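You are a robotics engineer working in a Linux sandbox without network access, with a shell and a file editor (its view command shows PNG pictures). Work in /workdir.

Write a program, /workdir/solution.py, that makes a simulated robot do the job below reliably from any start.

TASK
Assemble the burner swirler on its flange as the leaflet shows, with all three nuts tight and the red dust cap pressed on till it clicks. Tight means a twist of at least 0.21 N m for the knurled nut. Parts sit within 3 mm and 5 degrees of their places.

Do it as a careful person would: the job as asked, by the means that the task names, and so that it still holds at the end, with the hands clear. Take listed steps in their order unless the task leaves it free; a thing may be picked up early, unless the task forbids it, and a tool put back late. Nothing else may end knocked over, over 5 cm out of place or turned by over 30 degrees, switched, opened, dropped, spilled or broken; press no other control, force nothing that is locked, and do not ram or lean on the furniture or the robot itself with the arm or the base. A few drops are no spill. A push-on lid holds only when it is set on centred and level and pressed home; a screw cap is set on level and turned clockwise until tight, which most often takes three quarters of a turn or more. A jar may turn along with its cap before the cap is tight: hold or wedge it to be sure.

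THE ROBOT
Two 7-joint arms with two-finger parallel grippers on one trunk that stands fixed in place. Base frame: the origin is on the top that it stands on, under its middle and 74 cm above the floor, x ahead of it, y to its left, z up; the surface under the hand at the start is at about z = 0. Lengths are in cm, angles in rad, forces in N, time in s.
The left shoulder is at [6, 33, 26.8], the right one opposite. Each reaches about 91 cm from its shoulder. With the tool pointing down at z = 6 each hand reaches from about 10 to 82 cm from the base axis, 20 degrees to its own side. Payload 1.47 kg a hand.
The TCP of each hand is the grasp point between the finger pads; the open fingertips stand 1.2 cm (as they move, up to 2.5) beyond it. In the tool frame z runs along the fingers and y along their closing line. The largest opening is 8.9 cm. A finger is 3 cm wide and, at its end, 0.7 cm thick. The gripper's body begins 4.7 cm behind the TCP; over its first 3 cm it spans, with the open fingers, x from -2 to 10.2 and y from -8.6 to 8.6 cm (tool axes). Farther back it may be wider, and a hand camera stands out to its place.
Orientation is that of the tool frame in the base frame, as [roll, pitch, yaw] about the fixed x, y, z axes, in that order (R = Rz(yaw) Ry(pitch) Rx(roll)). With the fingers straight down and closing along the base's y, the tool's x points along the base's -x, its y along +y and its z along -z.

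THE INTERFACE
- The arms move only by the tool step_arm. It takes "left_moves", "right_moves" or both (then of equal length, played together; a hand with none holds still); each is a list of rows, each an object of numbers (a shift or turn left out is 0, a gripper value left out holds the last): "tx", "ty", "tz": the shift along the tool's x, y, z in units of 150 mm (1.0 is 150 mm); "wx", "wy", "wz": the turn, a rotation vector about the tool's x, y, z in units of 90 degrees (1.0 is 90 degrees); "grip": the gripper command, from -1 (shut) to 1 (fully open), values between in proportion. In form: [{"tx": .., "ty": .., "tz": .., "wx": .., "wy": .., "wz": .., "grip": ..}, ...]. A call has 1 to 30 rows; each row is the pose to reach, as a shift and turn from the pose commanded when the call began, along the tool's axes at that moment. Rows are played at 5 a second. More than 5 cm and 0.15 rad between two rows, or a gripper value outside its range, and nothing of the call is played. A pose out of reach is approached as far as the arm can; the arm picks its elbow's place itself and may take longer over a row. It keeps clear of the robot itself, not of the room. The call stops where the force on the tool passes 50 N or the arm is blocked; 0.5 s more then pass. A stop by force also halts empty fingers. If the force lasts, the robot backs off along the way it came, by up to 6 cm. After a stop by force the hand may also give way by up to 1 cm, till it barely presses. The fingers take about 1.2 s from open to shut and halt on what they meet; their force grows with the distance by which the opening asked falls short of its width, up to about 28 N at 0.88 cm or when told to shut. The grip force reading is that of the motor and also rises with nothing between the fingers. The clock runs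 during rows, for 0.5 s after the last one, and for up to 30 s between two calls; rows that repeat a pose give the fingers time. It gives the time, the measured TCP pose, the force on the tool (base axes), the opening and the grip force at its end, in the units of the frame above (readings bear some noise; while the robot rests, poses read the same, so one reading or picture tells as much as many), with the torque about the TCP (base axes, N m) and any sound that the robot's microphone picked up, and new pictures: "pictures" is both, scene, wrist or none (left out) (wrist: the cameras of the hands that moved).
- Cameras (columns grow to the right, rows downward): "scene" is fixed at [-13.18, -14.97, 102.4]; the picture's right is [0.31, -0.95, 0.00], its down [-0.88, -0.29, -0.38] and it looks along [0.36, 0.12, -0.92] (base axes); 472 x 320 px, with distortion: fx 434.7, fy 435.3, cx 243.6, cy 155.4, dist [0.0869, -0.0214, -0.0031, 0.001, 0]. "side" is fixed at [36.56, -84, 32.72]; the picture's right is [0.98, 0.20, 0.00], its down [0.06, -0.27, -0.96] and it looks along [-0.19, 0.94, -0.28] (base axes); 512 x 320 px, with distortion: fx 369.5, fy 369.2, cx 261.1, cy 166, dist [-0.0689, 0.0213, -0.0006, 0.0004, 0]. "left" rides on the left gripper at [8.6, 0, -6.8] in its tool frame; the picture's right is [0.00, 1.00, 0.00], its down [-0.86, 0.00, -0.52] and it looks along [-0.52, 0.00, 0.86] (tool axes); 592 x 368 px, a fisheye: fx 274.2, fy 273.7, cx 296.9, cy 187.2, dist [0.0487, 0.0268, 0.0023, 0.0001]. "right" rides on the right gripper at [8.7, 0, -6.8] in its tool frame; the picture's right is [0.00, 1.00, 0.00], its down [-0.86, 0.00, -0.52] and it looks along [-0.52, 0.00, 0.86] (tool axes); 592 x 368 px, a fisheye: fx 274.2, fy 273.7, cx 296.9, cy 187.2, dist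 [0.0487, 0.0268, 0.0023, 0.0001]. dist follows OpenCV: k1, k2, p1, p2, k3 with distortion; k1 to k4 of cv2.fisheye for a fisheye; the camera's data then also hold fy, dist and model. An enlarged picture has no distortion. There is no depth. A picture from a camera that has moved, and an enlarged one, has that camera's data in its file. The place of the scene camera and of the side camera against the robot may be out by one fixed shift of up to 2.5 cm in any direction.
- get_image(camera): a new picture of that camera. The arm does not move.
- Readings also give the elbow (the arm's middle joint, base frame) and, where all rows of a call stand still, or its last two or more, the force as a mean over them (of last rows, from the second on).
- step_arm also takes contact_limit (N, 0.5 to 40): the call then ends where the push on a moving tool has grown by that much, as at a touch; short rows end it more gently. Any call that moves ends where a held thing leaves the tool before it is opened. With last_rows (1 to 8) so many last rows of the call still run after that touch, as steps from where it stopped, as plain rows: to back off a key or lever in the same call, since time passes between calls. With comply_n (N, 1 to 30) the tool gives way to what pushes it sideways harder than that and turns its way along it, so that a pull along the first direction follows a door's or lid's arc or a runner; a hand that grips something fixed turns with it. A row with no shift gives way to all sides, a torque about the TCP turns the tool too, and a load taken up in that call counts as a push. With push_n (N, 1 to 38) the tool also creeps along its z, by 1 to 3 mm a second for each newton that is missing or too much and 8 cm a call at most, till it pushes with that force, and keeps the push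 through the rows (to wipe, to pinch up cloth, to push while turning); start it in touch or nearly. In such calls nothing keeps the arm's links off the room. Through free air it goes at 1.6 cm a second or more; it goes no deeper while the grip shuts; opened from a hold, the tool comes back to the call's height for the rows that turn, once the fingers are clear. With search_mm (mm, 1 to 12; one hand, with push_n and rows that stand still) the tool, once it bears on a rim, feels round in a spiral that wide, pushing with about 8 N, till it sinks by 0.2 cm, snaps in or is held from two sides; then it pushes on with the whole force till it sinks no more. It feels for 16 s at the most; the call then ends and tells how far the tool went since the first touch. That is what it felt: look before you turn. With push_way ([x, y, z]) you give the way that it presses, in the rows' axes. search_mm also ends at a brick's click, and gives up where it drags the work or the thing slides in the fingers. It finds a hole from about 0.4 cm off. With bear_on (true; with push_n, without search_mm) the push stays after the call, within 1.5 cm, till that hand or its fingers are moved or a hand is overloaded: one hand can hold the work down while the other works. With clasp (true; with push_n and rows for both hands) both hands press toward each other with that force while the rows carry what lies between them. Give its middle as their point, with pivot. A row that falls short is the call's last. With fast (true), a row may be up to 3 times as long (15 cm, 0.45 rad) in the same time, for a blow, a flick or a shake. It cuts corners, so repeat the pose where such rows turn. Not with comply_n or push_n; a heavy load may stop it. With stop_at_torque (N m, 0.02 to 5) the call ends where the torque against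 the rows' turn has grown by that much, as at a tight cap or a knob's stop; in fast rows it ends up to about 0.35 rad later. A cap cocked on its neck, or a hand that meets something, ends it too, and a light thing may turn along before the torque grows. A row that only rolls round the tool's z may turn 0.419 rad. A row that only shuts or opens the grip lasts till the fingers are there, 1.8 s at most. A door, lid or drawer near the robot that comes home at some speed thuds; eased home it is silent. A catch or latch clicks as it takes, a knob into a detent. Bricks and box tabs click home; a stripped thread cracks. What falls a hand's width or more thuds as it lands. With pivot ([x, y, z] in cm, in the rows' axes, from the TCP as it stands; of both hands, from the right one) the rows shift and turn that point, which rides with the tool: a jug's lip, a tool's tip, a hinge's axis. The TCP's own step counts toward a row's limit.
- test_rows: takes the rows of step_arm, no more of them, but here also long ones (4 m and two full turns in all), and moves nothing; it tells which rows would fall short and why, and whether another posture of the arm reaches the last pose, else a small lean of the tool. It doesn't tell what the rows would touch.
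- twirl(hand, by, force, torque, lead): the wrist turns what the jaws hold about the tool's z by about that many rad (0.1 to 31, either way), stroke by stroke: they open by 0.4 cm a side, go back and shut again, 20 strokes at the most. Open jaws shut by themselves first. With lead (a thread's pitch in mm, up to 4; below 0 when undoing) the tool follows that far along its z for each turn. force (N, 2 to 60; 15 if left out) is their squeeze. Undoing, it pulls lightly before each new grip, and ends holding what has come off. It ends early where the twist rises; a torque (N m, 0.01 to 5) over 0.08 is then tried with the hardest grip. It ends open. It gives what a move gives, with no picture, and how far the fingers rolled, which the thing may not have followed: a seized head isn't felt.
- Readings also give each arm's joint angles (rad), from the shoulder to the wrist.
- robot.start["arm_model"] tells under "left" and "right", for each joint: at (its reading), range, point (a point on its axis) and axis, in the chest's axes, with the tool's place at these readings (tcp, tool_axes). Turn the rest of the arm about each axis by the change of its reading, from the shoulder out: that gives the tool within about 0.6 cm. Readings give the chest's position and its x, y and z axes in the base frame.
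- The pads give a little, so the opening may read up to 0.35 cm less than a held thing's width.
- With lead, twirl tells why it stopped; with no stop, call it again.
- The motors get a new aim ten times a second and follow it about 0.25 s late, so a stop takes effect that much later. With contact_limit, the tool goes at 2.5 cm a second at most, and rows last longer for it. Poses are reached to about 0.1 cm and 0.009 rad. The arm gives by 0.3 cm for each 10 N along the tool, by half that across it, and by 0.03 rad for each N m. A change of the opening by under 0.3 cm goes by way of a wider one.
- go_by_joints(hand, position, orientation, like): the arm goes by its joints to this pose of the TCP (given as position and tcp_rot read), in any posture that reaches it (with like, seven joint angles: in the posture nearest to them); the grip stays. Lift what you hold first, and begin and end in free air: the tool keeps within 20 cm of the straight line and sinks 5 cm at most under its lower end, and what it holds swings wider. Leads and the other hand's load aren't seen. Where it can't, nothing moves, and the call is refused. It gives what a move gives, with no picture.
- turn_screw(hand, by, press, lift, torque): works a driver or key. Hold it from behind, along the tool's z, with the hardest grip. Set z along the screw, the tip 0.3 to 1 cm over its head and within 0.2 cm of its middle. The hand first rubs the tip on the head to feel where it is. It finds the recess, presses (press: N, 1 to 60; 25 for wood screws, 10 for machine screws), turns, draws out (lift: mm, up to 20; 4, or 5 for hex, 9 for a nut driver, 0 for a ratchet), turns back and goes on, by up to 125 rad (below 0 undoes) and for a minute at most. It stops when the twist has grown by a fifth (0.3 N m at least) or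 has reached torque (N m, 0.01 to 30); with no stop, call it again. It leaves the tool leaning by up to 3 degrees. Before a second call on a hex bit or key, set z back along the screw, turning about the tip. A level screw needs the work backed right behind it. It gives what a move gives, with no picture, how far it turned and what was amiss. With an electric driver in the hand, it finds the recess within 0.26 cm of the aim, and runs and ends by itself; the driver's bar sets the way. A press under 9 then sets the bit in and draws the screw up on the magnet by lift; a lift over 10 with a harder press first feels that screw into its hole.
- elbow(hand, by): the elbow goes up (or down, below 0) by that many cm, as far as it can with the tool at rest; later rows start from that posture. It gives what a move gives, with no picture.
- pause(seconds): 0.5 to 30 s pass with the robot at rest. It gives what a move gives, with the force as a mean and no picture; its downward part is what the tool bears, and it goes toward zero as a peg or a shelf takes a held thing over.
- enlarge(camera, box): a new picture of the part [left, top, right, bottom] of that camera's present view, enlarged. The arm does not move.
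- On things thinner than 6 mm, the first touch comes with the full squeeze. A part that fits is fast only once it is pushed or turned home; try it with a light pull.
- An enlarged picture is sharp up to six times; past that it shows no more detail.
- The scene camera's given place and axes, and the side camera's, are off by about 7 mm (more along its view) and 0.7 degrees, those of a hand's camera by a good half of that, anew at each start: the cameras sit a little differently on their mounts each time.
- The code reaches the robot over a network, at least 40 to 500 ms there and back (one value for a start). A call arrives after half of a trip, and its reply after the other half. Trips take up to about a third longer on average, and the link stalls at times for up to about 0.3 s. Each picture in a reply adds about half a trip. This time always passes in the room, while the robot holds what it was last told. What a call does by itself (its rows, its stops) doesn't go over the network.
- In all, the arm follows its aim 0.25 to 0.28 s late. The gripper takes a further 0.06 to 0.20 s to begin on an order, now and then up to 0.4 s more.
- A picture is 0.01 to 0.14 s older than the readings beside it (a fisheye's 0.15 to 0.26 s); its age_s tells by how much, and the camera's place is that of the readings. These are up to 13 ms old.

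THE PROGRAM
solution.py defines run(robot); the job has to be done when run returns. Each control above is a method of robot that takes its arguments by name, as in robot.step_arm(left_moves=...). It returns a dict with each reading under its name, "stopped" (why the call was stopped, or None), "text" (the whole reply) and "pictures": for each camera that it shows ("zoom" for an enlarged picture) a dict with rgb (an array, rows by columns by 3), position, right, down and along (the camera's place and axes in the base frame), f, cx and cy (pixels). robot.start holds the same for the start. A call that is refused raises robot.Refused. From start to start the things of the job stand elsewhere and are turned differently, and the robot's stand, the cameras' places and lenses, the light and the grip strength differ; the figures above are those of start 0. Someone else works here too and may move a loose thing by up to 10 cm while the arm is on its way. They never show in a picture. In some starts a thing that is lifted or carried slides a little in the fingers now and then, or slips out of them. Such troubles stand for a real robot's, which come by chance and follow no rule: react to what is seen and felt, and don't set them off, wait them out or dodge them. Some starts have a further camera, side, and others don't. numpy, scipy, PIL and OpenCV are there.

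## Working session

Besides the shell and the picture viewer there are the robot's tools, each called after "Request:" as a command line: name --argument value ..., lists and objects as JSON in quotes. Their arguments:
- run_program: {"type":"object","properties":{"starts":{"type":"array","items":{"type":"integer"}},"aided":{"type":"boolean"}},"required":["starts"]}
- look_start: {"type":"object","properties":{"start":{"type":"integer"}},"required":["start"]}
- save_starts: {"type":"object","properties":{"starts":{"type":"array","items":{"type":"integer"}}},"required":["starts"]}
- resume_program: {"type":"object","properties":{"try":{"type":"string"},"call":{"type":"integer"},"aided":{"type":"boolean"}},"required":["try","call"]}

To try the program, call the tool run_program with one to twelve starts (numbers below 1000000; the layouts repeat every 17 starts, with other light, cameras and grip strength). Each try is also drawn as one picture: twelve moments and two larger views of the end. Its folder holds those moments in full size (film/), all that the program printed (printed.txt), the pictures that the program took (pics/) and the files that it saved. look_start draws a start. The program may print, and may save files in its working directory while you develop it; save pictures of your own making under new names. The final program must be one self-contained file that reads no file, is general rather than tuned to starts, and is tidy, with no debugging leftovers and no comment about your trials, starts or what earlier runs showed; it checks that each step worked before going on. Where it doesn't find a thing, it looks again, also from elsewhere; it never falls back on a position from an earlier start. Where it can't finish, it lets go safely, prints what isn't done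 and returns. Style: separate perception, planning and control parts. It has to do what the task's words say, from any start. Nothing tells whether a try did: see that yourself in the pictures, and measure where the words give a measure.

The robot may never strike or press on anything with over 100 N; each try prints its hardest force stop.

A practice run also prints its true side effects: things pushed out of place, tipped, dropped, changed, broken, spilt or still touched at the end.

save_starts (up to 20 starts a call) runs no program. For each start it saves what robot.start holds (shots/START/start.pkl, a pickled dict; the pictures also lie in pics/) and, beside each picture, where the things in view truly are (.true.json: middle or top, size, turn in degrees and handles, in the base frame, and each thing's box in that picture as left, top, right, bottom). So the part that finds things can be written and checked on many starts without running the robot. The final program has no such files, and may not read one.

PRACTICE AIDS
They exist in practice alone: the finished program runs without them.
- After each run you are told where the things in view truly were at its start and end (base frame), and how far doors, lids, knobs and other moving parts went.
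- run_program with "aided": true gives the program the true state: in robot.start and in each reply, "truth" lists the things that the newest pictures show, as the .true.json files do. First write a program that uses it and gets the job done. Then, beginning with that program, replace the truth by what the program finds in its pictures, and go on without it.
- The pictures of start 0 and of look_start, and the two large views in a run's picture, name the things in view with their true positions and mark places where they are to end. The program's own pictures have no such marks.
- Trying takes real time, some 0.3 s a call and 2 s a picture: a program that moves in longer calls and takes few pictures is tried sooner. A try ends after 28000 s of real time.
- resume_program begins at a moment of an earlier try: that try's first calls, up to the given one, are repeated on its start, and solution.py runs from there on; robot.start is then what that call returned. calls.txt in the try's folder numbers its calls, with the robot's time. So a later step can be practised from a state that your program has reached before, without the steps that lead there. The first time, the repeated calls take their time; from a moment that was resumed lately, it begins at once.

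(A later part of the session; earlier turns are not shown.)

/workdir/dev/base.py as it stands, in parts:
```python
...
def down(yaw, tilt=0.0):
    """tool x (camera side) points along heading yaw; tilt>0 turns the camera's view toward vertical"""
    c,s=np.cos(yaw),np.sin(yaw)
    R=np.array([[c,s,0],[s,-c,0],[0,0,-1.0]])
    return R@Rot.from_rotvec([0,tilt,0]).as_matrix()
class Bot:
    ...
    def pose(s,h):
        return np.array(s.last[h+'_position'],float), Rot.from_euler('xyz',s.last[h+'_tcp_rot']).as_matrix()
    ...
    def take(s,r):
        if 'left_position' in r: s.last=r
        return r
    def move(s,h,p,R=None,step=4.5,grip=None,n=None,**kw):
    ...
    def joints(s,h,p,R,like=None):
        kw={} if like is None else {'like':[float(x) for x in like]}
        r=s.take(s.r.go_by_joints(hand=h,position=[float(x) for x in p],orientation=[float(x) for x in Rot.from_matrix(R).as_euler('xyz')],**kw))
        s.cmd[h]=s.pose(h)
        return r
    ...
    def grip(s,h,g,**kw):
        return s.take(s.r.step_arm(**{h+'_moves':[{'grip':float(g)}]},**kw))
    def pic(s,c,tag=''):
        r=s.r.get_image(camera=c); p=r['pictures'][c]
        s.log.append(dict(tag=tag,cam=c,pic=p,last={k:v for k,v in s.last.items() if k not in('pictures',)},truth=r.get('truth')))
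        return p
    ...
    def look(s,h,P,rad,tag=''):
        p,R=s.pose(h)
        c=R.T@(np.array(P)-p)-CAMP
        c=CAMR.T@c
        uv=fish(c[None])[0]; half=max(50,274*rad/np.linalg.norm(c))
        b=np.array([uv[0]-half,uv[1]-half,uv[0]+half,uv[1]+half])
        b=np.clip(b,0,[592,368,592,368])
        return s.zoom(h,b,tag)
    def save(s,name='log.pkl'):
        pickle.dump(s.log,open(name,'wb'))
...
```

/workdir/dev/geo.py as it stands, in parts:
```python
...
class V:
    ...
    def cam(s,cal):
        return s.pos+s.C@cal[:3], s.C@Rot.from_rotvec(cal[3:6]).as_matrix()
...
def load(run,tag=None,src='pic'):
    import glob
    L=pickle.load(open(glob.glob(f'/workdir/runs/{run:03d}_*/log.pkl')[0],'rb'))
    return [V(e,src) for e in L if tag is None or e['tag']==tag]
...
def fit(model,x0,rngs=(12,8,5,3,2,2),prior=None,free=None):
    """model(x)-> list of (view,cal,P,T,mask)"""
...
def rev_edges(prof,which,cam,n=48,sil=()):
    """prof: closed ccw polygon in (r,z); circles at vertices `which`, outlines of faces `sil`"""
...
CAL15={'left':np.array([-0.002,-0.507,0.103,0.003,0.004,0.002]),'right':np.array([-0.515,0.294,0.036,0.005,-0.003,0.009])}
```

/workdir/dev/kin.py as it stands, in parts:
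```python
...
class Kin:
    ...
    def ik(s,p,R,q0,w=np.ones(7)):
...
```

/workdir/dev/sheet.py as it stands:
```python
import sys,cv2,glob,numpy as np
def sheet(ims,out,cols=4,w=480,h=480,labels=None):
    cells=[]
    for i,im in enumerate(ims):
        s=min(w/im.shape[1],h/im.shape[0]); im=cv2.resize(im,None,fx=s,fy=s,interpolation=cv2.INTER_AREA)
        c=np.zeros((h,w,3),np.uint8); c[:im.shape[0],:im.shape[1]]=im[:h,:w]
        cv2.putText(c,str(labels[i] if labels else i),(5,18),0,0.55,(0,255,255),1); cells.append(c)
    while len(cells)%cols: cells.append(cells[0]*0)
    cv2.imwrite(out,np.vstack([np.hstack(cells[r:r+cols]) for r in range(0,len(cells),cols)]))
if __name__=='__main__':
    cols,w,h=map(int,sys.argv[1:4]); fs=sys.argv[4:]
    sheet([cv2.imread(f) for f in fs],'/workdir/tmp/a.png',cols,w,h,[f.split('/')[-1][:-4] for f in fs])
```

```bash
cd /workdir; cat > dev/exp.py <<'EOF'
from geo import *
from kin import Kin
def tip(w): return 1.2+np.sqrt(5.5**2-(3.5465-(8.9-w)*.49)**2)-4.204
def G(w): return w/4.45-1
PROF=dict(nut=([(.46,0),(.85,0),(.85,.55),(1.36,.55),(1.36,1.6),(.46,1.6)],[3,4,5],[3]),
 cap=([(0,0),(2.55,0),(2.55,1.5),(0,1.5)],[1,2],[1]))
class X(Bot):
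    def __init__(s,robot):
        super().__init__(robot); s.k={h:Kin(robot.start['arm_model'][h]) for h in('left','right')} if 'arm_model' in robot.start else None
        if s.k is None:
            m=pickle.load(open('/workdir/shots/15/start.pkl','rb'))['arm_model']; s.k={h:Kin(m[h]) for h in m}
    def say(s,h,tag,r):
        print(f"{tag:10s} t={r['clock']} p={r[h+'_position']} rot={r[h+'_tcp_rot']} F={r[h+'_force']} M={r[h+'_moment']} w={r[h+'_opening']} gf={r[h+'_finger_force']}",r['stopped'],[ (k,v) for k,v in r.items() if not k.startswith(('left','right','chest','clock','text','stopped','pictures','truth'))],flush=True)
    def go(s,h,p,yaw):
        sg=1 if h=='right' else -1; az=np.arctan2(p[1]+33*sg,p[0]-6); w=(az-yaw+np.pi)%(2*np.pi)-np.pi
        q=s.k[h].ik(np.array(p,float),down(yaw),[sg*az,0,0,2.3,0,.8,sg*w],np.array([1,1,.1,1,1,1,1]))
        r=s.joints(h,p,down(yaw),q); s.say(h,'go',r)
    def rel(s,h,p,R=None,step=4.5,tag='move',**kw):
        if R is None: R=s.cmd[h][1]
        s.cmd[h]=s.pose(h); r=s.move(h,p,R,step,**kw); s.cmd[h]=(np.array(p,float),R); s.say(h,tag,r); return r
    def servo(s,h,p,R):
        for i in range(3):
            s.rel(h,p,R,tag='servo')
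            if np.linalg.norm(s.pose(h)[0]-p)<0.025: break
    def g(s,h,w): s.say(h,'grip',s.grip(h,max(-1,G(w))))
    def wait(s,h): s.say(h,'pause',s.take(s.r.pause(seconds=0.5)))
    def find(s,h,kind,c):
        s.wait(h); s.look(h,[c[0],c[1],1],4,kind); v=V(s.log[-1],'tcp'); pr,wh,sil=PROF[kind]
        def model(x):
            o=np.array([x[0],x[1],0]); P,T,m=rev_edges(pr,wh,v.cam(CAL15[h])[0]-o,48,sil); return [(v,CAL15[h],P+o,T,m)]
        x,r=fit(model,c,(40,30,20,10,6,4,3)); print('found',kind,x,np.median(abs(r[0]))); return x
    def pick(s,h,c,yaw,ztip,w,extra=1.4,up=16):
        s.g(h,w+extra); s.go(h,[c[0],c[1],12],yaw); z=ztip+tip(w)
        s.servo(h,np.array([c[0],c[1],z]),down(yaw)); s.g(h,0); s.rel(h,[c[0],c[1],up],down(yaw)); return z
    def put(s,h,c,yaw,z,pre,lim=6,up=18,tag=''):
        s.go(h,[c[0],c[1],up],yaw); s.servo(h,np.array([c[0],c[1],z+pre]),down(yaw))
        s.wait(h); s.look(h,[c[0],c[1],z-2],5,'held'+tag)
        print('   want z',z); s.rel(h,[c[0],c[1],z-.3],down(yaw),step=.3,tag='insert',contact_limit=lim); s.wait(h)
    def leave(s,h,w,up=18):
        s.g(h,w); p,R=s.pose(h); s.rel(h,[p[0],p[1],up])
F=np.array([35.21,16.26]); FY=np.radians(-74.45)
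def pol(r,a): return F+r*np.array([np.cos(a),np.sin(a)])
def wrap(a): return (a+np.pi)%(2*np.pi)-np.pi
EOF
cat > solution.py <<'EOF'
import sys; sys.path.insert(0,'/workdir/dev')
from exp import *
def run(robot):
    b=X(robot)
    try:
        b.go('right',[35,-30,25],0)
        ry=np.radians(-16); vanes=[(40.3,47.0),(39.3,43.5),(38.3,40.1),(37.4,36.6),(36.4,33.1),(34.6,46.7),(33.6,43.3),(32.7,39.8),(31.7,36.3)]
        h='left'
        for k,c in enumerate(vanes):
            z=b.pick(h,c,ry,3.4,0.5,1.0)
            a=FY+np.radians(20+40*k); y=a+np.radians(40)
            if abs(wrap(y+0.5))>np.pi/2: y+=np.pi
            b.put(h,pol(5.2,a),wrap(y),z-.2,1.5,tag='vane'); b.leave(h,1.3,14)
        z=b.pick(h,(23.22,52.8),0.8,0.6,3.4); b.put(h,F,0,z+1,1.8,tag='cone'); b.leave(h,4.2)
        z=b.pick(h,(40.37,59.63),0.6,1.4,2.0); b.put(h,F,0,z+2.9,2.2,tag='nozzle'); b.leave(h,3)
        b.wait(h); b.look(h,[*F,3],10,'done')
        b.go(h,[30,55,20],0.5)
    finally: b.save()
EOF
```

```text
(no output)
```

Request:
run_program --starts '[15]'

```text
start 15: the program ran to its end; ended at 258 s after 191 calls; force stops 0; side effects: none; picture: runs/007_start15/film.png
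truly, at the start (base frame, cm): burner flange middle [35.2, 16.3, 3.5], turned -74.0 degrees; swirl vane middle [40.3, 47.0, 3.2], turned -16.0 degrees; swirl vane middle [39.3, 43.5, 3.2], turned -16.0 degrees; swirl vane middle [38.3, 40.1, 3.2], turned -16.0 degrees; swirl vane middle [37.4, 36.6, 3.2], turned -16.0 degrees; swirl vane middle [36.4, 33.1, 3.2], turned -16.0 degrees; swirl vane middle [34.6, 46.7, 3.2], turned -16.0 degrees; swirl vane middle [33.6, 43.3, 3.2], turned -16.0 degrees; swirl vane middle [32.7, 39.8, 3.2], turned -16.0 degrees; swirl vane middle [31.7, 36.3, 3.2], turned -16.0 degrees; hub cone middle [23.2, 52.8, 1.6], turned 40.0 degrees; fuel nozzle middle [40.4, 59.6, 1.6], turned 179.0 degrees; outlet cover middle [19.1, -7.4, 2.0], turned 97.0 degrees; copper seal ring middle [32.1, 59.2, 0.5], turned -84.0 degrees; knurled nut middle [16.6, 11.8, 0.8], turned -52.0 degrees; knurled nut middle [47.1, -20.3, 0.8], turned 122.0 degrees
truly, at the end (base frame, cm): burner flange middle [35.2, 16.3, 3.5], turned -74.0 degrees; swirl vane middle [38.3, 12.1, 3.0], turned -14.0 degrees; swirl vane middle [40.2, 15.0, 3.0], turned 26.0 degrees; swirl vane middle [39.9, 18.6, 3.0], turned -114.0 degrees; swirl vane middle [37.3, 21.1, 3.0], turned -73.0 degrees; swirl vane middle [33.8, 21.2, 3.0], turned -33.0 degrees; swirl vane middle [30.8, 19.1, 3.0], turned 7.0 degrees; swirl vane middle [30.0, 15.7, 3.0], turned 46.0 degrees; swirl vane middle [31.6, 12.5, 3.0], turned -93.0 degrees; swirl vane middle [34.9, 11.1, 3.0], turned -53.0 degrees; hub cone middle [35.2, 16.2, 2.6], turned -5.0 degrees; fuel nozzle middle [35.2, 16.2, 4.6], turned 145.0 degrees; outlet cover middle [19.1, -7.4, 2.0], turned 97.0 degrees; copper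 seal ring middle [32.1, 59.2, 0.5], turned -84.0 degrees; knurled nut middle [16.6, 11.8, 0.8], turned -52.0 degrees; knurled nut middle [47.1, -20.3, 0.8], turned 122.0 degrees
3.14, 0.0, 0.002] F=[-0.6, -0.6, -0.3] M=[0.01, 0.0, 0.02] w=3.41 gf=0.0 None []
go         t=232.8 p=[40.45, 59.52, 12.02] rot=[3.14, 0.002, 0.604] F=[0.1, -0.2, 0.3] M=[-0.02, 0.0, 0.02] w=3.41 gf=0.1 None []
servo      t=234.7 p=[40.33, 59.73, 3.84] rot=[3.14, -0.005, 0.595] F=[-1.0, 0.7, 0.3] M=[-0.02, 0.01, 0.01] w=3.41 gf=0.0 None []
servo      t=235.6 p=[40.35, 59.6, 3.85] rot=[-3.137, 0.002, 0.604] F=[-0.6, -1.5, -0.7] M=[0.0, 0.0, 0.02] w=3.41 gf=0.1 None []
servo      t=236.6 p=[40.37, 59.6, 3.95] rot=[3.14, -0.005, 0.595] F=[0.4, -0.2, -0.3] M=[0.0, 0.03, 0.01] w=3.41 gf=0.1 None []
grip       t=238.1 p=[40.38, 59.63, 3.93] rot=[3.14, -0.005, 0.595] F=[0.3, -0.6, 0.2] M=[0.0, 0.01, 0.0] w=1.96 gf=21.6 None []
move       t=239.4 p=[40.54, 59.61, 16.21] rot=[3.138, 0.006, 0.604] F=[0.0, 0.7, -0.9] M=[0.0, -0.03, 0.02] w=1.96 gf=21.9 None []
go         t=242.3 p=[35.23, 16.24, 18.0] rot=[3.141, -0.004, 0.002] F=[0.0, -0.6, -0.7] M=[0.01, -0.01, -0.02] w=1.96 gf=21.7 None []
servo      t=244.4 p=[35.31, 16.26, 9.0] rot=[3.141, 0.003, 0.002] F=[0.1, 0.1, -0.3] M=[0.02, 0.0, 0.0] w=1.96 gf=22.2 None []
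servo      t=245.4 p=[35.18, 16.25, 8.98] rot=[3.141, 0.003, 0.002] F=[-0.4, 0.6, -1.3] M=[0.03, -0.01, 0.01] w=1.96 gf=21.4 None []
servo      t=246.3 p=[35.17, 16.26, 8.95] rot=[3.141, 0.003, -0.007] F=[0.0, 0.7, 0.0] M=[0.05, 0.01, -0.03] w=1.96 gf=22.7 None []
pause      t=247.5 p=[35.13, 16.3, 9.04] rot=[3.142, -0.004, -0.007] F=[-0.5, 0.5, 0.7] M=[0.03, -0.02, -0.03] w=1.96 gf=22.1 None []
   want z 6.7935094133616545
insert     t=250.4 p=[35.22, 16.2, 6.93] rot=[3.141, 0.004, 0.001] F=[-0.6, 0.0, -0.2] M=[0.03, 0.02, -0.04] w=1.96 gf=21.9 stopped in row 9 (left hand): the force on the tool changed by as much as was asked; the commanded pose now lies on the row's line, as far along as the tool got []
pause      t=251.7 p=[35.22, 16.19, 6.93] rot=[3.141, 0.004, 0.001] F=[0.4, 0.4, 0.3] M=[0.01, -0.02, 0.01] w=1.96 gf=21.6 None []
grip       t=252.8 p=[35.22, 16.19, 6.93] rot=[3.141, 0.004, 0.001] F=[0.1, 0.4, 0.5] M=[-0.03, 0.0, -0.02] w=3.0 gf=0.0 None []
move       t=254.2 p=[35.1, 16.16, 17.96] rot=[3.141, 0.002, 0.001] F=[-0.6, -0.7, -1.2] M=[0.03, 0.02, -0.04] w=2.96 gf=0.1 None []
pause      t=255.4 p=[35.1, 16.19, 18.03] rot=[3.142, -0.005, 0.002] F=[1.0, -1.3, 0.9] M=[-0.01, 0.02, -0.04] w=2.96 gf=0.2 None []
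go         t=258.0 p=[29.98, 55.03, 19.99] rot=[3.14, 0.003, 0.497] F=[-0.6, -0.3, -0.4] M=[-0.01, 0.01, 0.02] w=2.96 gf=0.1 None []
```

```bash
cd /workdir; grep -A2 "want z" runs/007_start15/printed.txt | cut -c1-175 | grep -v "^--" | head -33; python3 dev/sheet.py 4 450 450 $(ls runs/007_start15/pics/*.png | grep -v 000_ | sed -n '1p;3p;6p;8,12p'); tail -2 runs/007_start15/calls.txt
cat > solution.py <<'EOF'
import sys; sys.path.insert(0,'/workdir/dev')
from exp import *
def run(robot):
    b=X(robot)
    try:
        h='right'; C=(20.2,-7.265); cy=np.radians(96.56)
        z=b.pick(h,C,0.2,1.2,4.3,2,up=14); b.wait(h)
        d=(FY-cy+np.pi/3)%(2*np.pi/3)-np.pi/3
        b.put(h,F,0.2+d,z+5.0,2.8,tag='cover'); b.leave(h,5.5)
        b.wait(h); b.look(h,[*F,5],11,'covered')
        b.go(h,[47,-20.3,12],0); c=b.find(h,'nut',[47.08,-20.32])
        z=b.pick(h,c,0,0.45,2.75,1.6)
        S=pol(8,FY+np.pi/2+4*np.pi/3)
        b.put(h,S,0.5,z+6.0,1.8,tag='nut',lim=4)
        r=b.take(robot.twirl(hand=h,by=6.28,force=15,torque=0.25,lead=1.25)); b.say(h,'twirl',r); print(r['text'])
        b.wait(h); b.look(h,[*S,6],4,'nut')
        r=b.take(robot.twirl(hand=h,by=31,force=15,torque=0.25,lead=1.25)); b.say(h,'twirl',r)
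        b.wait(h); b.look(h,[*S,6],4,'nut')
    finally: b.save()
EOF
```

```text
   want z 5.666435974399115
insert     t=24.2 p=[38.28, 12.03, 6.17] rot=[-3.14, -0.003, -0.247] F=[0.6, 0.1, 0.2] M=[0.01, -0.07, 0.01] w=0.48 gf=21.1 stopped in row 6 (left hand): the force on the tool
pause      t=25.5 p=[38.29, 11.95, 6.25] rot=[-3.14, -0.003, -0.247] F=[0.5, 2.0, 0.2] M=[0.09, -0.04, 0.0] w=0.48 gf=20.4 None []
   want z 5.666435974399115
insert     t=47.2 p=[40.25, 15.0, 5.62] rot=[-3.138, -0.002, 0.442] F=[-1.0, 1.4, 1.1] M=[0.02, 0.02, 0.02] w=0.47 gf=21.1 stopped in row 7 (left hand): the force on the tool 
pause      t=48.4 p=[40.25, 14.98, 5.62] rot=[-3.136, -0.002, 0.443] F=[0.1, 3.2, 0.4] M=[0.1, -0.01, 0.0] w=0.47 gf=20.8 None []
   want z 5.666435974399115
insert     t=70.3 p=[39.86, 18.58, 5.67] rot=[3.14, -0.002, -1.995] F=[0.2, 0.4, 0.7] M=[-0.04, 0.0, 0.03] w=0.49 gf=20.3 stopped in row 7 (left hand): the force on the tool c
pause      t=71.5 p=[39.86, 18.57, 5.67] rot=[3.14, -0.002, -1.995] F=[0.1, 0.1, 0.6] M=[-0.06, 0.02, 0.01] w=0.49 gf=20.7 None []
   want z 5.666435974399115
insert     t=91.6 p=[37.4, 20.98, 6.27] rot=[-3.14, 0.005, -1.298] F=[-0.5, -0.1, 0.6] M=[-0.01, 0.05, 0.0] w=0.49 gf=20.1 stopped in row 5 (left hand): the force on the tool 
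pause      t=92.8 p=[37.4, 20.98, 6.27] rot=[-3.14, 0.005, -1.298] F=[-0.3, -0.1, -0.1] M=[0.03, 0.02, -0.01] w=0.49 gf=20.6 None []
   want z 5.666435974399115
insert     t=112.3 p=[33.78, 21.23, 6.18] rot=[-3.138, -0.003, -0.602] F=[-0.2, -0.8, 0.0] M=[0.03, 0.02, 0.0] w=0.47 gf=20.3 stopped in row 6 (left hand): the force on the to
pause      t=113.5 p=[33.77, 21.25, 6.18] rot=[3.138, -0.007, -0.6] F=[-0.6, 1.1, 0.5] M=[0.02, 0.02, 0.0] w=0.47 gf=20.6 None []
   want z 5.666435974399115
insert     t=134.1 p=[30.9, 19.17, 6.22] rot=[-3.14, 0.005, 0.094] F=[-0.8, 0.1, 1.6] M=[0.0, 0.02, -0.07] w=0.49 gf=20.6 stopped in row 5 (left hand): the force on the tool c
pause      t=135.3 p=[30.91, 19.17, 6.23] rot=[-3.14, 0.005, 0.094] F=[-2.8, -0.2, 1.6] M=[0.05, 0.08, 0.03] w=0.49 gf=20.4 None []
   want z 5.666435974399115
insert     t=157.9 p=[29.99, 15.67, 5.67] rot=[3.133, 0.002, 0.792] F=[0.2, 0.8, 1.0] M=[-0.03, 0.05, -0.01] w=0.46 gf=20.8 stopped in row 7 (left hand): the force on the tool
pause      t=159.2 p=[29.99, 15.67, 5.67] rot=[3.133, 0.002, 0.792] F=[0.0, -0.5, 0.6] M=[-0.03, 0.02, -0.01] w=0.46 gf=20.5 None []
   want z 5.666435974399115
insert     t=180.9 p=[31.6, 12.46, 6.66] rot=[-3.138, -0.01, -1.648] F=[-0.6, -3.1, -1.8] M=[-0.07, -0.03, -0.04] w=0.48 gf=20.9 stopped in row 4 (left hand): the force on the
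pause      t=182.1 p=[31.55, 12.5, 6.71] rot=[3.14, -0.005, -1.648] F=[1.6, -2.3, 1.2] M=[-0.1, -0.01, -0.03] w=0.48 gf=20.2 None []
   want z 5.666435974399115
insert     t=201.6 p=[34.8, 11.01, 6.31] rot=[3.141, 0.0, -0.949] F=[0.4, -0.9, -0.9] M=[-0.01, -0.04, 0.02] w=0.47 gf=20.6 stopped in row 5 (left hand): the force on the tool
pause      t=202.8 p=[34.8, 11.01, 6.31] rot=[3.141, 0.0, -0.949] F=[-0.1, -0.6, 0.3] M=[0.03, 0.02, 0.04] w=0.47 gf=20.3 None []
   want z 4.0296863867912
insert     t=224.8 p=[35.17, 16.29, 3.97] rot=[3.14, 0.0, 0.0] F=[-0.2, -0.5, 1.7] M=[0.02, 0.0, 0.0] w=3.37 gf=21.9 stopped in row 7 (left hand): the force on the tool change
pause      t=226.0 p=[35.17, 16.29, 3.97] rot=[3.14, 0.0, 0.0] F=[0.6, 0.1, -0.1] M=[0.07, -0.01, -0.03] w=3.37 gf=21.7 None []
   want z 6.7935094133616545
insert     t=250.4 p=[35.22, 16.2, 6.93] rot=[3.141, 0.004, 0.001] F=[-0.6, 0.0, -0.2] M=[0.03, 0.02, -0.04] w=1.96 gf=21.9 stopped in row 9 (left hand): the force on the tool
pause      t=251.7 p=[35.22, 16.19, 6.93] rot=[3.141, 0.004, 0.001] F=[0.4, 0.4, 0.3] M=[0.01, -0.02, 0.01] w=1.96 gf=21.6 None []
190 255.6 s enlarge
191 258.0 s go_by_joints
```

View /workdir/tmp/a.png

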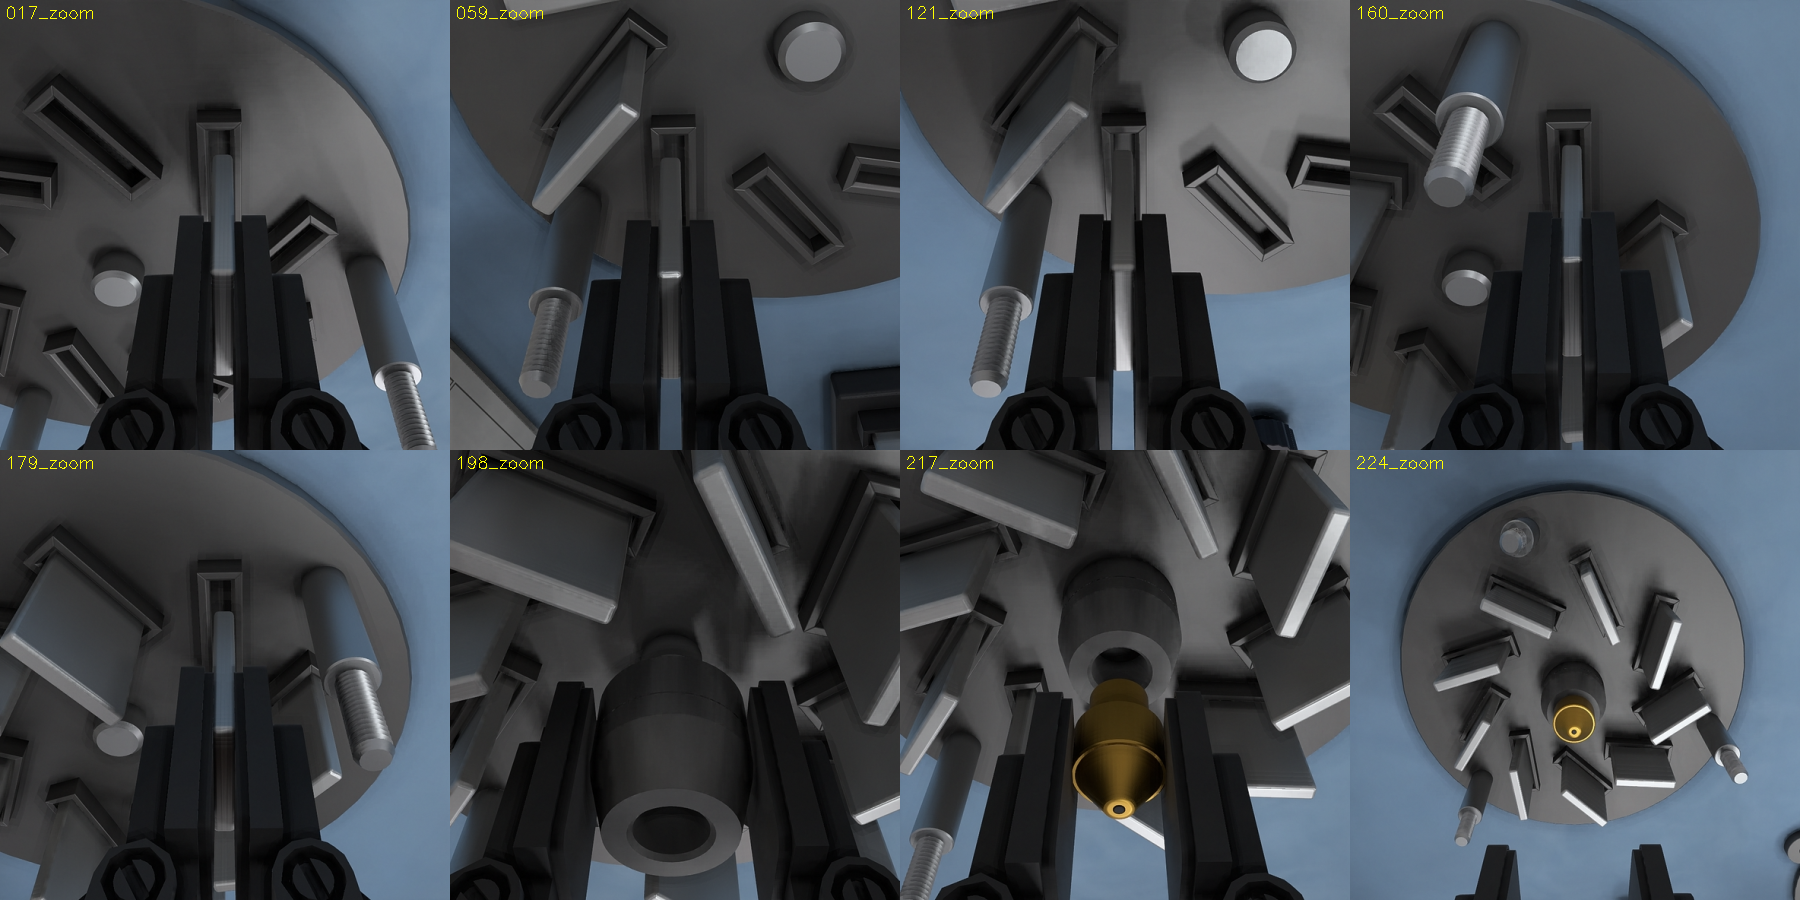

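Request:
resume_program --try "007_start15" --call 191

```text
start 15: the program ran to its end; ended at 402 s after 44 calls; force stops 0; side effects: none; picture: runs/008_start15/film.png
truly, at the start (base frame, cm): burner flange middle [35.2, 16.3, 3.5], turned -74.0 degrees; swirl vane middle [40.3, 47.0, 3.2], turned -16.0 degrees; swirl vane middle [39.3, 43.5, 3.2], turned -16.0 degrees; swirl vane middle [38.3, 40.1, 3.2], turned -16.0 degrees; swirl vane middle [37.4, 36.6, 3.2], turned -16.0 degrees; swirl vane middle [36.4, 33.1, 3.2], turned -16.0 degrees; swirl vane middle [34.6, 46.7, 3.2], turned -16.0 degrees; swirl vane middle [33.6, 43.3, 3.2], turned -16.0 degrees; swirl vane middle [32.7, 39.8, 3.2], turned -16.0 degrees; swirl vane middle [31.7, 36.3, 3.2], turned -16.0 degrees; hub cone middle [23.2, 52.8, 1.6], turned 40.0 degrees; fuel nozzle middle [40.4, 59.6, 1.6], turned 179.0 degrees; outlet cover middle [19.1, -7.4, 2.0], turned 97.0 degrees; copper seal ring middle [32.1, 59.2, 0.5], turned -84.0 degrees; knurled nut middle [16.6, 11.8, 0.8], turned -52.0 degrees; knurled nut middle [47.1, -20.3, 0.8], turned 122.0 degrees
truly, at the end (base frame, cm): burner flange middle [35.2, 16.2, 3.5], turned -75.0 degrees; swirl vane middle [38.3, 12.1, 3.0], turned -14.0 degrees; swirl vane middle [40.2, 15.0, 3.0], turned 26.0 degrees; swirl vane middle [39.8, 18.6, 3.0], turned -115.0 degrees; swirl vane middle [37.3, 21.0, 3.0], turned -74.0 degrees; swirl vane middle [33.8, 21.2, 3.0], turned -34.0 degrees; swirl vane middle [30.8, 19.1, 3.0], turned 7.0 degrees; swirl vane middle [30.0, 15.7, 3.0], turned 46.0 degrees; swirl vane middle [31.6, 12.5, 3.0], turned -94.0 degrees; swirl vane middle [34.9, 11.1, 3.0], turned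 -54.0 degrees; hub cone middle [35.2, 16.2, 2.6], turned -5.0 degrees; fuel nozzle middle [35.2, 16.2, 4.6], turned 145.0 degrees; outlet cover middle [34.3, 17.1, 6.9], turned 45.0 degrees; copper seal ring middle [32.1, 59.2, 0.5], turned -84.0 degrees; knurled nut middle [16.6, 11.8, 0.8], turned -52.0 degrees; knurled nut middle [33.2, 8.5, 6.7], turned -160.0 degrees
2 None []
go         t=299.0 p=[33.15, 8.63, 18.02] rot=[-3.142, 0.003, 0.503] F=[0.9, -0.1, -0.8] M=[-0.01, 0.0, 0.0] w=2.73 gf=21.9 None []
servo      t=300.3 p=[33.33, 8.25, 10.66] rot=[-3.14, -0.004, 0.5] F=[0.0, -0.7, -0.3] M=[0.01, -0.01, 0.0] w=2.73 gf=21.8 None []
servo      t=301.2 p=[33.28, 8.6, 10.68] rot=[3.141, -0.002, 0.5] F=[0.1, 0.0, -0.4] M=[-0.02, 0.01, 0.0] w=2.73 gf=22.1 None []
servo      t=302.1 p=[33.15, 8.59, 10.76] rot=[3.141, -0.004, 0.5] F=[-0.6, -0.3, -1.1] M=[-0.01, 0.02, -0.01] w=2.73 gf=22.2 None []
pause      t=303.4 p=[33.17, 8.58, 10.74] rot=[3.141, -0.002, 0.5] F=[-0.9, 0.2, -1.0] M=[0.0, 0.04, -0.01] w=2.73 gf=21.9 None []
   want z 8.920112804829657
insert     t=305.8 p=[33.24, 8.54, 9.38] rot=[-3.14, -0.004, 0.5] F=[1.2, 0.6, 1.0] M=[0.02, -0.04, 0.01] w=2.73 gf=22.2 stopped in row 7 (right hand): the force on the tool changed by as much as was asked; the commanded pose now lies on the row's line, as far along as the tool got []
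pause      t=307.0 p=[33.25, 8.55, 9.38] rot=[-3.141, 0.004, 0.499] F=[2.6, 3.2, -0.3] M=[0.07, -0.06, 0.02] w=2.73 gf=22.0 None []
twirl      t=335.5 p=[33.13, 8.48, 9.3] rot=[-3.138, 0.005, 0.497] F=[0.3, 0.5, 0.1] M=[0.0, 0.05, -0.01] w=4.16 gf=0.0 None [('fingers rolled', 6.283), ('strokes', 4)]
clock: 335.5
left_position: [30.03, 54.99, 19.97]
left_tcp_rot: [-3.14, 0.003, 0.496]
left_force: [0.4, -0.5, 0.1]
left_mean force: [-0.14, 0.01, 0.19]
left_moment: [0.01, 0.02, 0.02]
left_opening: 2.98
left_finger_force: 0.1
left_joint angles: [-0.716, -0.464, -0.023, 2.566, -0.014, 1.042, -0.232]
left_elbow: [-0.38, 27.34, 55.59]
right_position: [33.13, 8.48, 9.3]
right_tcp_rot: [-3.138, 0.005, 0.497]
right_force: [0.3, 0.5, 0.1]
right_mean force: [-0.17, 0.05, 0.06]
right_moment: [0.0, 0.05, -0.01]
right_opening: 4.16
right_finger_force: 0.0
right_joint angles: [0.798, 0.278, 0.197, 2.115, -0.07, 0.759, 0.541]
right_elbow: [14.33, -22.93, 53.68]
chest position: [-0.01, -0.01, 26.8]
chest axes: [[1.0, 0.0, 0.0], [0.0, 1.0, 0.0], [0.0, 0.0, 1.0]]
fingers rolled: 6.283
strokes: 4
pause      t=336.7 p=[33.13, 8.48, 9.3] rot=[-3.138, 0.005, 0.497] F=[-0.4, -0.2, -0.3] M=[0.0, 0.01, 0.01] w=4.16 gf=0.0 None []
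twirl      t=400.7 p=[33.16, 8.5, 8.96] rot=[-3.131, 0.007, -1.78] F=[0.1, 0.6, 0.2] M=[-0.02, 0.0, -0.02] w=4.16 gf=0.0 None [('fingers rolled', 17.977), ('strokes', 7)]
pause      t=401.9 p=[33.16, 8.5, 8.96] rot=[-3.131, 0.007, -1.78] F=[-0.2, 0.2, 0.0] M=[0.0, 0.0, 0.0] w=4.16 gf=0.0 None []
```

```bash
cd /workdir; head -32 runs/008_start15/printed.txt | cut -c1-150 | grep -E "pause|insert|want|found|grip"; tail -3 runs/008_start15/calls.txt
cat > solution.py <<'EOF'
import sys; sys.path.insert(0,'/workdir/dev')
from exp import *
def run(robot):
    b=X(robot)
    try:
        h='right'
        S=pol(8,FY+np.pi/2+4*np.pi/3)
        for i in range(2):
            r=b.take(robot.twirl(hand=h,by=31,force=15,torque=0.25,lead=1.25)); b.say(h,'twirl',r); print(r['text'][-250:])
            b.wait(h); b.look(h,[*S,6],4,'nut')
            if r['stopped']: break
        b.rel(h,[*S,16],b.pose(h)[1])
        b.go(h,[47.6,-11.9,12],0); c=b.find(h,'nut',[47.6,-11.9])
        z=b.pick(h,c,0,0.45,2.75,1.6)
        S=pol(8,FY+np.pi/2+2*np.pi/3)
        y0=np.radians(170)
        b.put(h,S,y0,z+6.0,1.8,tag='nut',lim=4)
        for i in range(14):
            rows=[dict(wz=0.41*(k+1)/(np.pi/2),tz=0.125*0.41*(k+1)/6.283/15) for k in range(8)]
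            r=b.take(robot.step_arm(right_moves=rows,stop_at_torque=0.1)); b.say(h,'turn',r)
            if r['stopped']: break
            b.g(h,3.5)
            p,R=b.pose(h); w=wrap(y0-np.arctan2(R[1,0],R[0,0])-np.pi)+np.pi
            r=b.take(robot.step_arm(right_moves=[dict(wz=-w*(k+1)/8/(np.pi/2)) for k in range(8)])); b.say(h,'back',r)
            b.g(h,0)
        b.wait(h); b.look(h,[*S,6],4,'nut')
        for i in range(3):
            rows=[dict(wz=0.03*(k+1)/(np.pi/2)) for k in range(20)]
            r=b.take(robot.step_arm(right_moves=rows,stop_at_torque=0.1)); b.say(h,'tight',r); b.wait(h)
        b.g(h,3.5)
    finally: b.save()
EOF
```

```text
grip       t=259.5 p=[35.02, -29.99, 25.05] rot=[3.139, -0.002, 0.0] F=[-0.2, 0.5, 0.5] M=[-0.02, 0.0, 0.0] w=6.28 gf=0.1 None []
grip       t=266.5 p=[20.19, -7.21, 3.45] rot=[-3.138, -0.004, 0.201] F=[-0.5, 0.6, -0.7] M=[0.11, 0.0, 0.01] w=4.39 gf=22.1 None []
pause      t=269.2 p=[20.31, -7.4, 14.04] rot=[-3.14, -0.002, 0.201] F=[-0.6, 0.2, -2.3] M=[0.02, -0.05, 0.02] w=4.39 gf=21.3 None []
pause      t=275.8 p=[35.28, 16.32, 11.32] rot=[3.141, 0.002, -0.695] F=[0.5, -0.2, -1.7] M=[-0.01, -0.01, -0.01] w=4.39 gf=21.6 None []
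   want z 8.541974536976397
insert     t=279.1 p=[35.18, 16.34, 8.38] rot=[-3.138, 0.002, -0.686] F=[0.2, -0.3, -0.5] M=[0.08, -0.06, -0.04] w=4.39 gf=21.8 None []
pause      t=280.3 p=[35.16, 16.31, 8.38] rot=[-3.14, 0.0, -0.686] F=[-0.4, -0.5, 0.7] M=[0.06, -0.11, -0.02] w=4.39 gf=21.6 None []
grip       t=281.6 p=[35.14, 16.32, 8.24] rot=[-3.14, 0.0, -0.686] F=[0.4, 0.0, 0.0] M=[0.02, -0.04, 0.0] w=5.43 gf=0.2 None []
pause      t=284.2 p=[35.14, 16.44, 18.11] rot=[3.142, -0.003, -0.695] F=[0.9, 0.5, 0.4] M=[0.01, -0.01, 0.01] w=5.43 gf=0.0 None []
pause      t=288.3 p=[47.01, -20.33, 12.0] rot=[3.14, 0.0, -0.002] F=[-0.5, -0.5, 0.1] M=[-0.01, -0.01, -0.01] w=5.43 gf=0.0 None []
found nut [ 47.092 -20.307] 1.362337948048756
grip       t=290.1 p=[47.01, -20.33, 11.99] rot=[3.14, 0.0, -0.002] F=[0.6, -0.1, 0.1] M=[0.01, -0.01, 0.0] w=4.38 gf=0.1 None []
grip       t=295.9 p=[47.17, -20.26, 2.99] rot=[-3.138, 0.0, 0.005] F=[-0.6, 0.3, 0.2] M=[0.01, 0.01, -0.02] w=2.73 gf=22.0 None []
233 400.7 s twirl
234 401.9 s pause
235 402.1 s enlarge
```

Request:
resume_program --try "008_start15" --call 235

```text
start 15: the program ran to its end; ended at 596 s after 76 calls; force stops 0; side effects: none; picture: runs/009_start15/film.png
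truly, at the start (base frame, cm): burner flange middle [35.2, 16.3, 3.5], turned -74.0 degrees; swirl vane middle [40.3, 47.0, 3.2], turned -16.0 degrees; swirl vane middle [39.3, 43.5, 3.2], turned -16.0 degrees; swirl vane middle [38.3, 40.1, 3.2], turned -16.0 degrees; swirl vane middle [37.4, 36.6, 3.2], turned -16.0 degrees; swirl vane middle [36.4, 33.1, 3.2], turned -16.0 degrees; swirl vane middle [34.6, 46.7, 3.2], turned -16.0 degrees; swirl vane middle [33.6, 43.3, 3.2], turned -16.0 degrees; swirl vane middle [32.7, 39.8, 3.2], turned -16.0 degrees; swirl vane middle [31.7, 36.3, 3.2], turned -16.0 degrees; hub cone middle [23.2, 52.8, 1.6], turned 40.0 degrees; fuel nozzle middle [40.4, 59.6, 1.6], turned 179.0 degrees; outlet cover middle [19.1, -7.4, 2.0], turned 97.0 degrees; copper seal ring middle [32.1, 59.2, 0.5], turned -84.0 degrees; knurled nut middle [16.6, 11.8, 0.8], turned -52.0 degrees; knurled nut middle [47.1, -20.3, 0.8], turned 122.0 degrees
truly, at the end (base frame, cm): burner flange middle [35.2, 16.2, 3.5], turned -74.0 degrees; swirl vane middle [38.3, 12.1, 3.0], turned -13.0 degrees; swirl vane middle [40.2, 15.0, 3.0], turned 26.0 degrees; swirl vane middle [39.8, 18.6, 3.0], turned -114.0 degrees; swirl vane middle [37.3, 21.0, 3.0], turned -73.0 degrees; swirl vane middle [33.7, 21.2, 3.0], turned -33.0 degrees; swirl vane middle [30.8, 19.1, 3.0], turned 7.0 degrees; swirl vane middle [30.0, 15.6, 3.0], turned 46.0 degrees; swirl vane middle [31.6, 12.5, 3.0], turned -93.0 degrees; swirl vane middle [34.9, 11.0, 3.0], turned -53.0 degrees; hub cone middle [35.1, 16.2, 2.6], turned -5.0 degrees; fuel nozzle middle [35.2, 16.2, 4.6], turned 146.0 degrees; outlet cover middle [34.3, 17.0, 6.9], turned 46.0 degrees; copper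 seal ring middle [32.1, 59.2, 0.5], turned -84.0 degrees; knurled nut middle [16.6, 11.8, 0.8], turned -52.0 degrees; knurled nut middle [33.2, 8.5, 6.4], turned 132.0 degrees
 8.58] rot=[-3.14, -0.003, -0.325] F=[0.2, -0.2, 0.2] M=[-0.01, -0.03, -0.02] w=3.54 gf=0.1 None []
back       t=574.9 p=[29.47, 21.68, 8.58] rot=[3.14, 0.005, 2.981] F=[1.1, -0.1, -0.4] M=[0.01, -0.01, 0.0] w=3.54 gf=0.0 None []
grip       t=576.2 p=[29.48, 21.81, 8.59] rot=[3.138, 0.005, 2.977] F=[-0.1, 3.0, -0.8] M=[0.04, 0.02, 0.0] w=2.76 gf=22.2 None []
turn       t=578.5 p=[29.41, 21.81, 8.53] rot=[-3.142, -0.002, -0.307] F=[1.2, 3.0, 0.3] M=[-0.03, 0.04, 0.04] w=2.76 gf=22.0 None []
grip       t=580.6 p=[29.41, 21.82, 8.53] rot=[-3.142, -0.002, -0.307] F=[0.7, -0.6, 0.0] M=[-0.02, -0.02, 0.0] w=3.49 gf=0.0 None []
back       t=583.1 p=[29.4, 21.81, 8.56] rot=[3.14, 0.002, 2.974] F=[1.3, 1.3, -0.8] M=[-0.03, 0.03, 0.03] w=3.49 gf=0.0 None []
grip       t=584.4 p=[29.4, 21.81, 8.54] rot=[3.14, 0.002, 2.972] F=[-0.5, 0.3, 0.9] M=[-0.01, -0.03, 0.03] w=2.73 gf=21.5 None []
turn       t=586.3 p=[29.43, 21.78, 8.49] rot=[3.138, 0.002, 1.164] F=[-0.8, -1.4, 1.0] M=[-0.1, -0.09, -0.14] w=2.73 gf=22.0 stopped in row 6 (right hand): the torque grew by the amount asked; the commanded pose is now the measured one []
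pause      t=587.5 p=[29.43, 21.78, 8.49] rot=[3.138, 0.002, 1.169] F=[-1.1, -2.8, 0.0] M=[-0.04, -0.1, -0.1] w=2.73 gf=21.8 None []
tight      t=588.9 p=[29.43, 21.79, 8.49] rot=[3.138, 0.002, 1.157] F=[-0.4, 0.2, 0.0] M=[-0.01, -0.07, -0.09] w=2.73 gf=21.6 stopped in row 2 (right hand): the torque grew by the amount asked; the commanded pose is now the measured one []
pause      t=590.1 p=[29.43, 21.79, 8.49] rot=[3.138, 0.002, 1.161] F=[-0.9, -0.5, 0.3] M=[0.02, 0.06, -0.06] w=2.73 gf=21.5 None []
tight      t=591.2 p=[29.44, 21.79, 8.49] rot=[3.14, 0.002, 1.15] F=[-1.1, -0.2, -0.3] M=[0.0, 0.02, -0.1] w=2.73 gf=21.5 stopped in row 2 (right hand): the torque grew by the amount asked; the commanded pose is now the measured one []
pause      t=592.4 p=[29.44, 21.79, 8.49] rot=[3.14, 0.0, 1.154] F=[1.0, -0.5, -0.4] M=[0.04, 0.04, -0.09] w=2.73 gf=22.1 None []
tight      t=593.5 p=[29.44, 21.79, 8.49] rot=[3.14, 0.0, 1.143] F=[0.3, -0.2, -0.4] M=[0.01, 0.02, -0.15] w=2.73 gf=21.8 stopped in row 2 (right hand): the torque grew by the amount asked; the commanded pose is now the measured one []
pause      t=594.7 p=[29.44, 21.79, 8.49] rot=[-3.142, 0.0, 1.147] F=[-0.2, -0.6, 0.1] M=[0.02, 0.0, -0.04] w=2.73 gf=22.1 None []
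grip       t=596.4 p=[29.44, 21.79, 8.49] rot=[-3.142, 0.0, 1.147] F=[0.4, -0.3, 0.1] M=[-0.02, -0.01, -0.02] w=3.48 gf=0.1 None []
```

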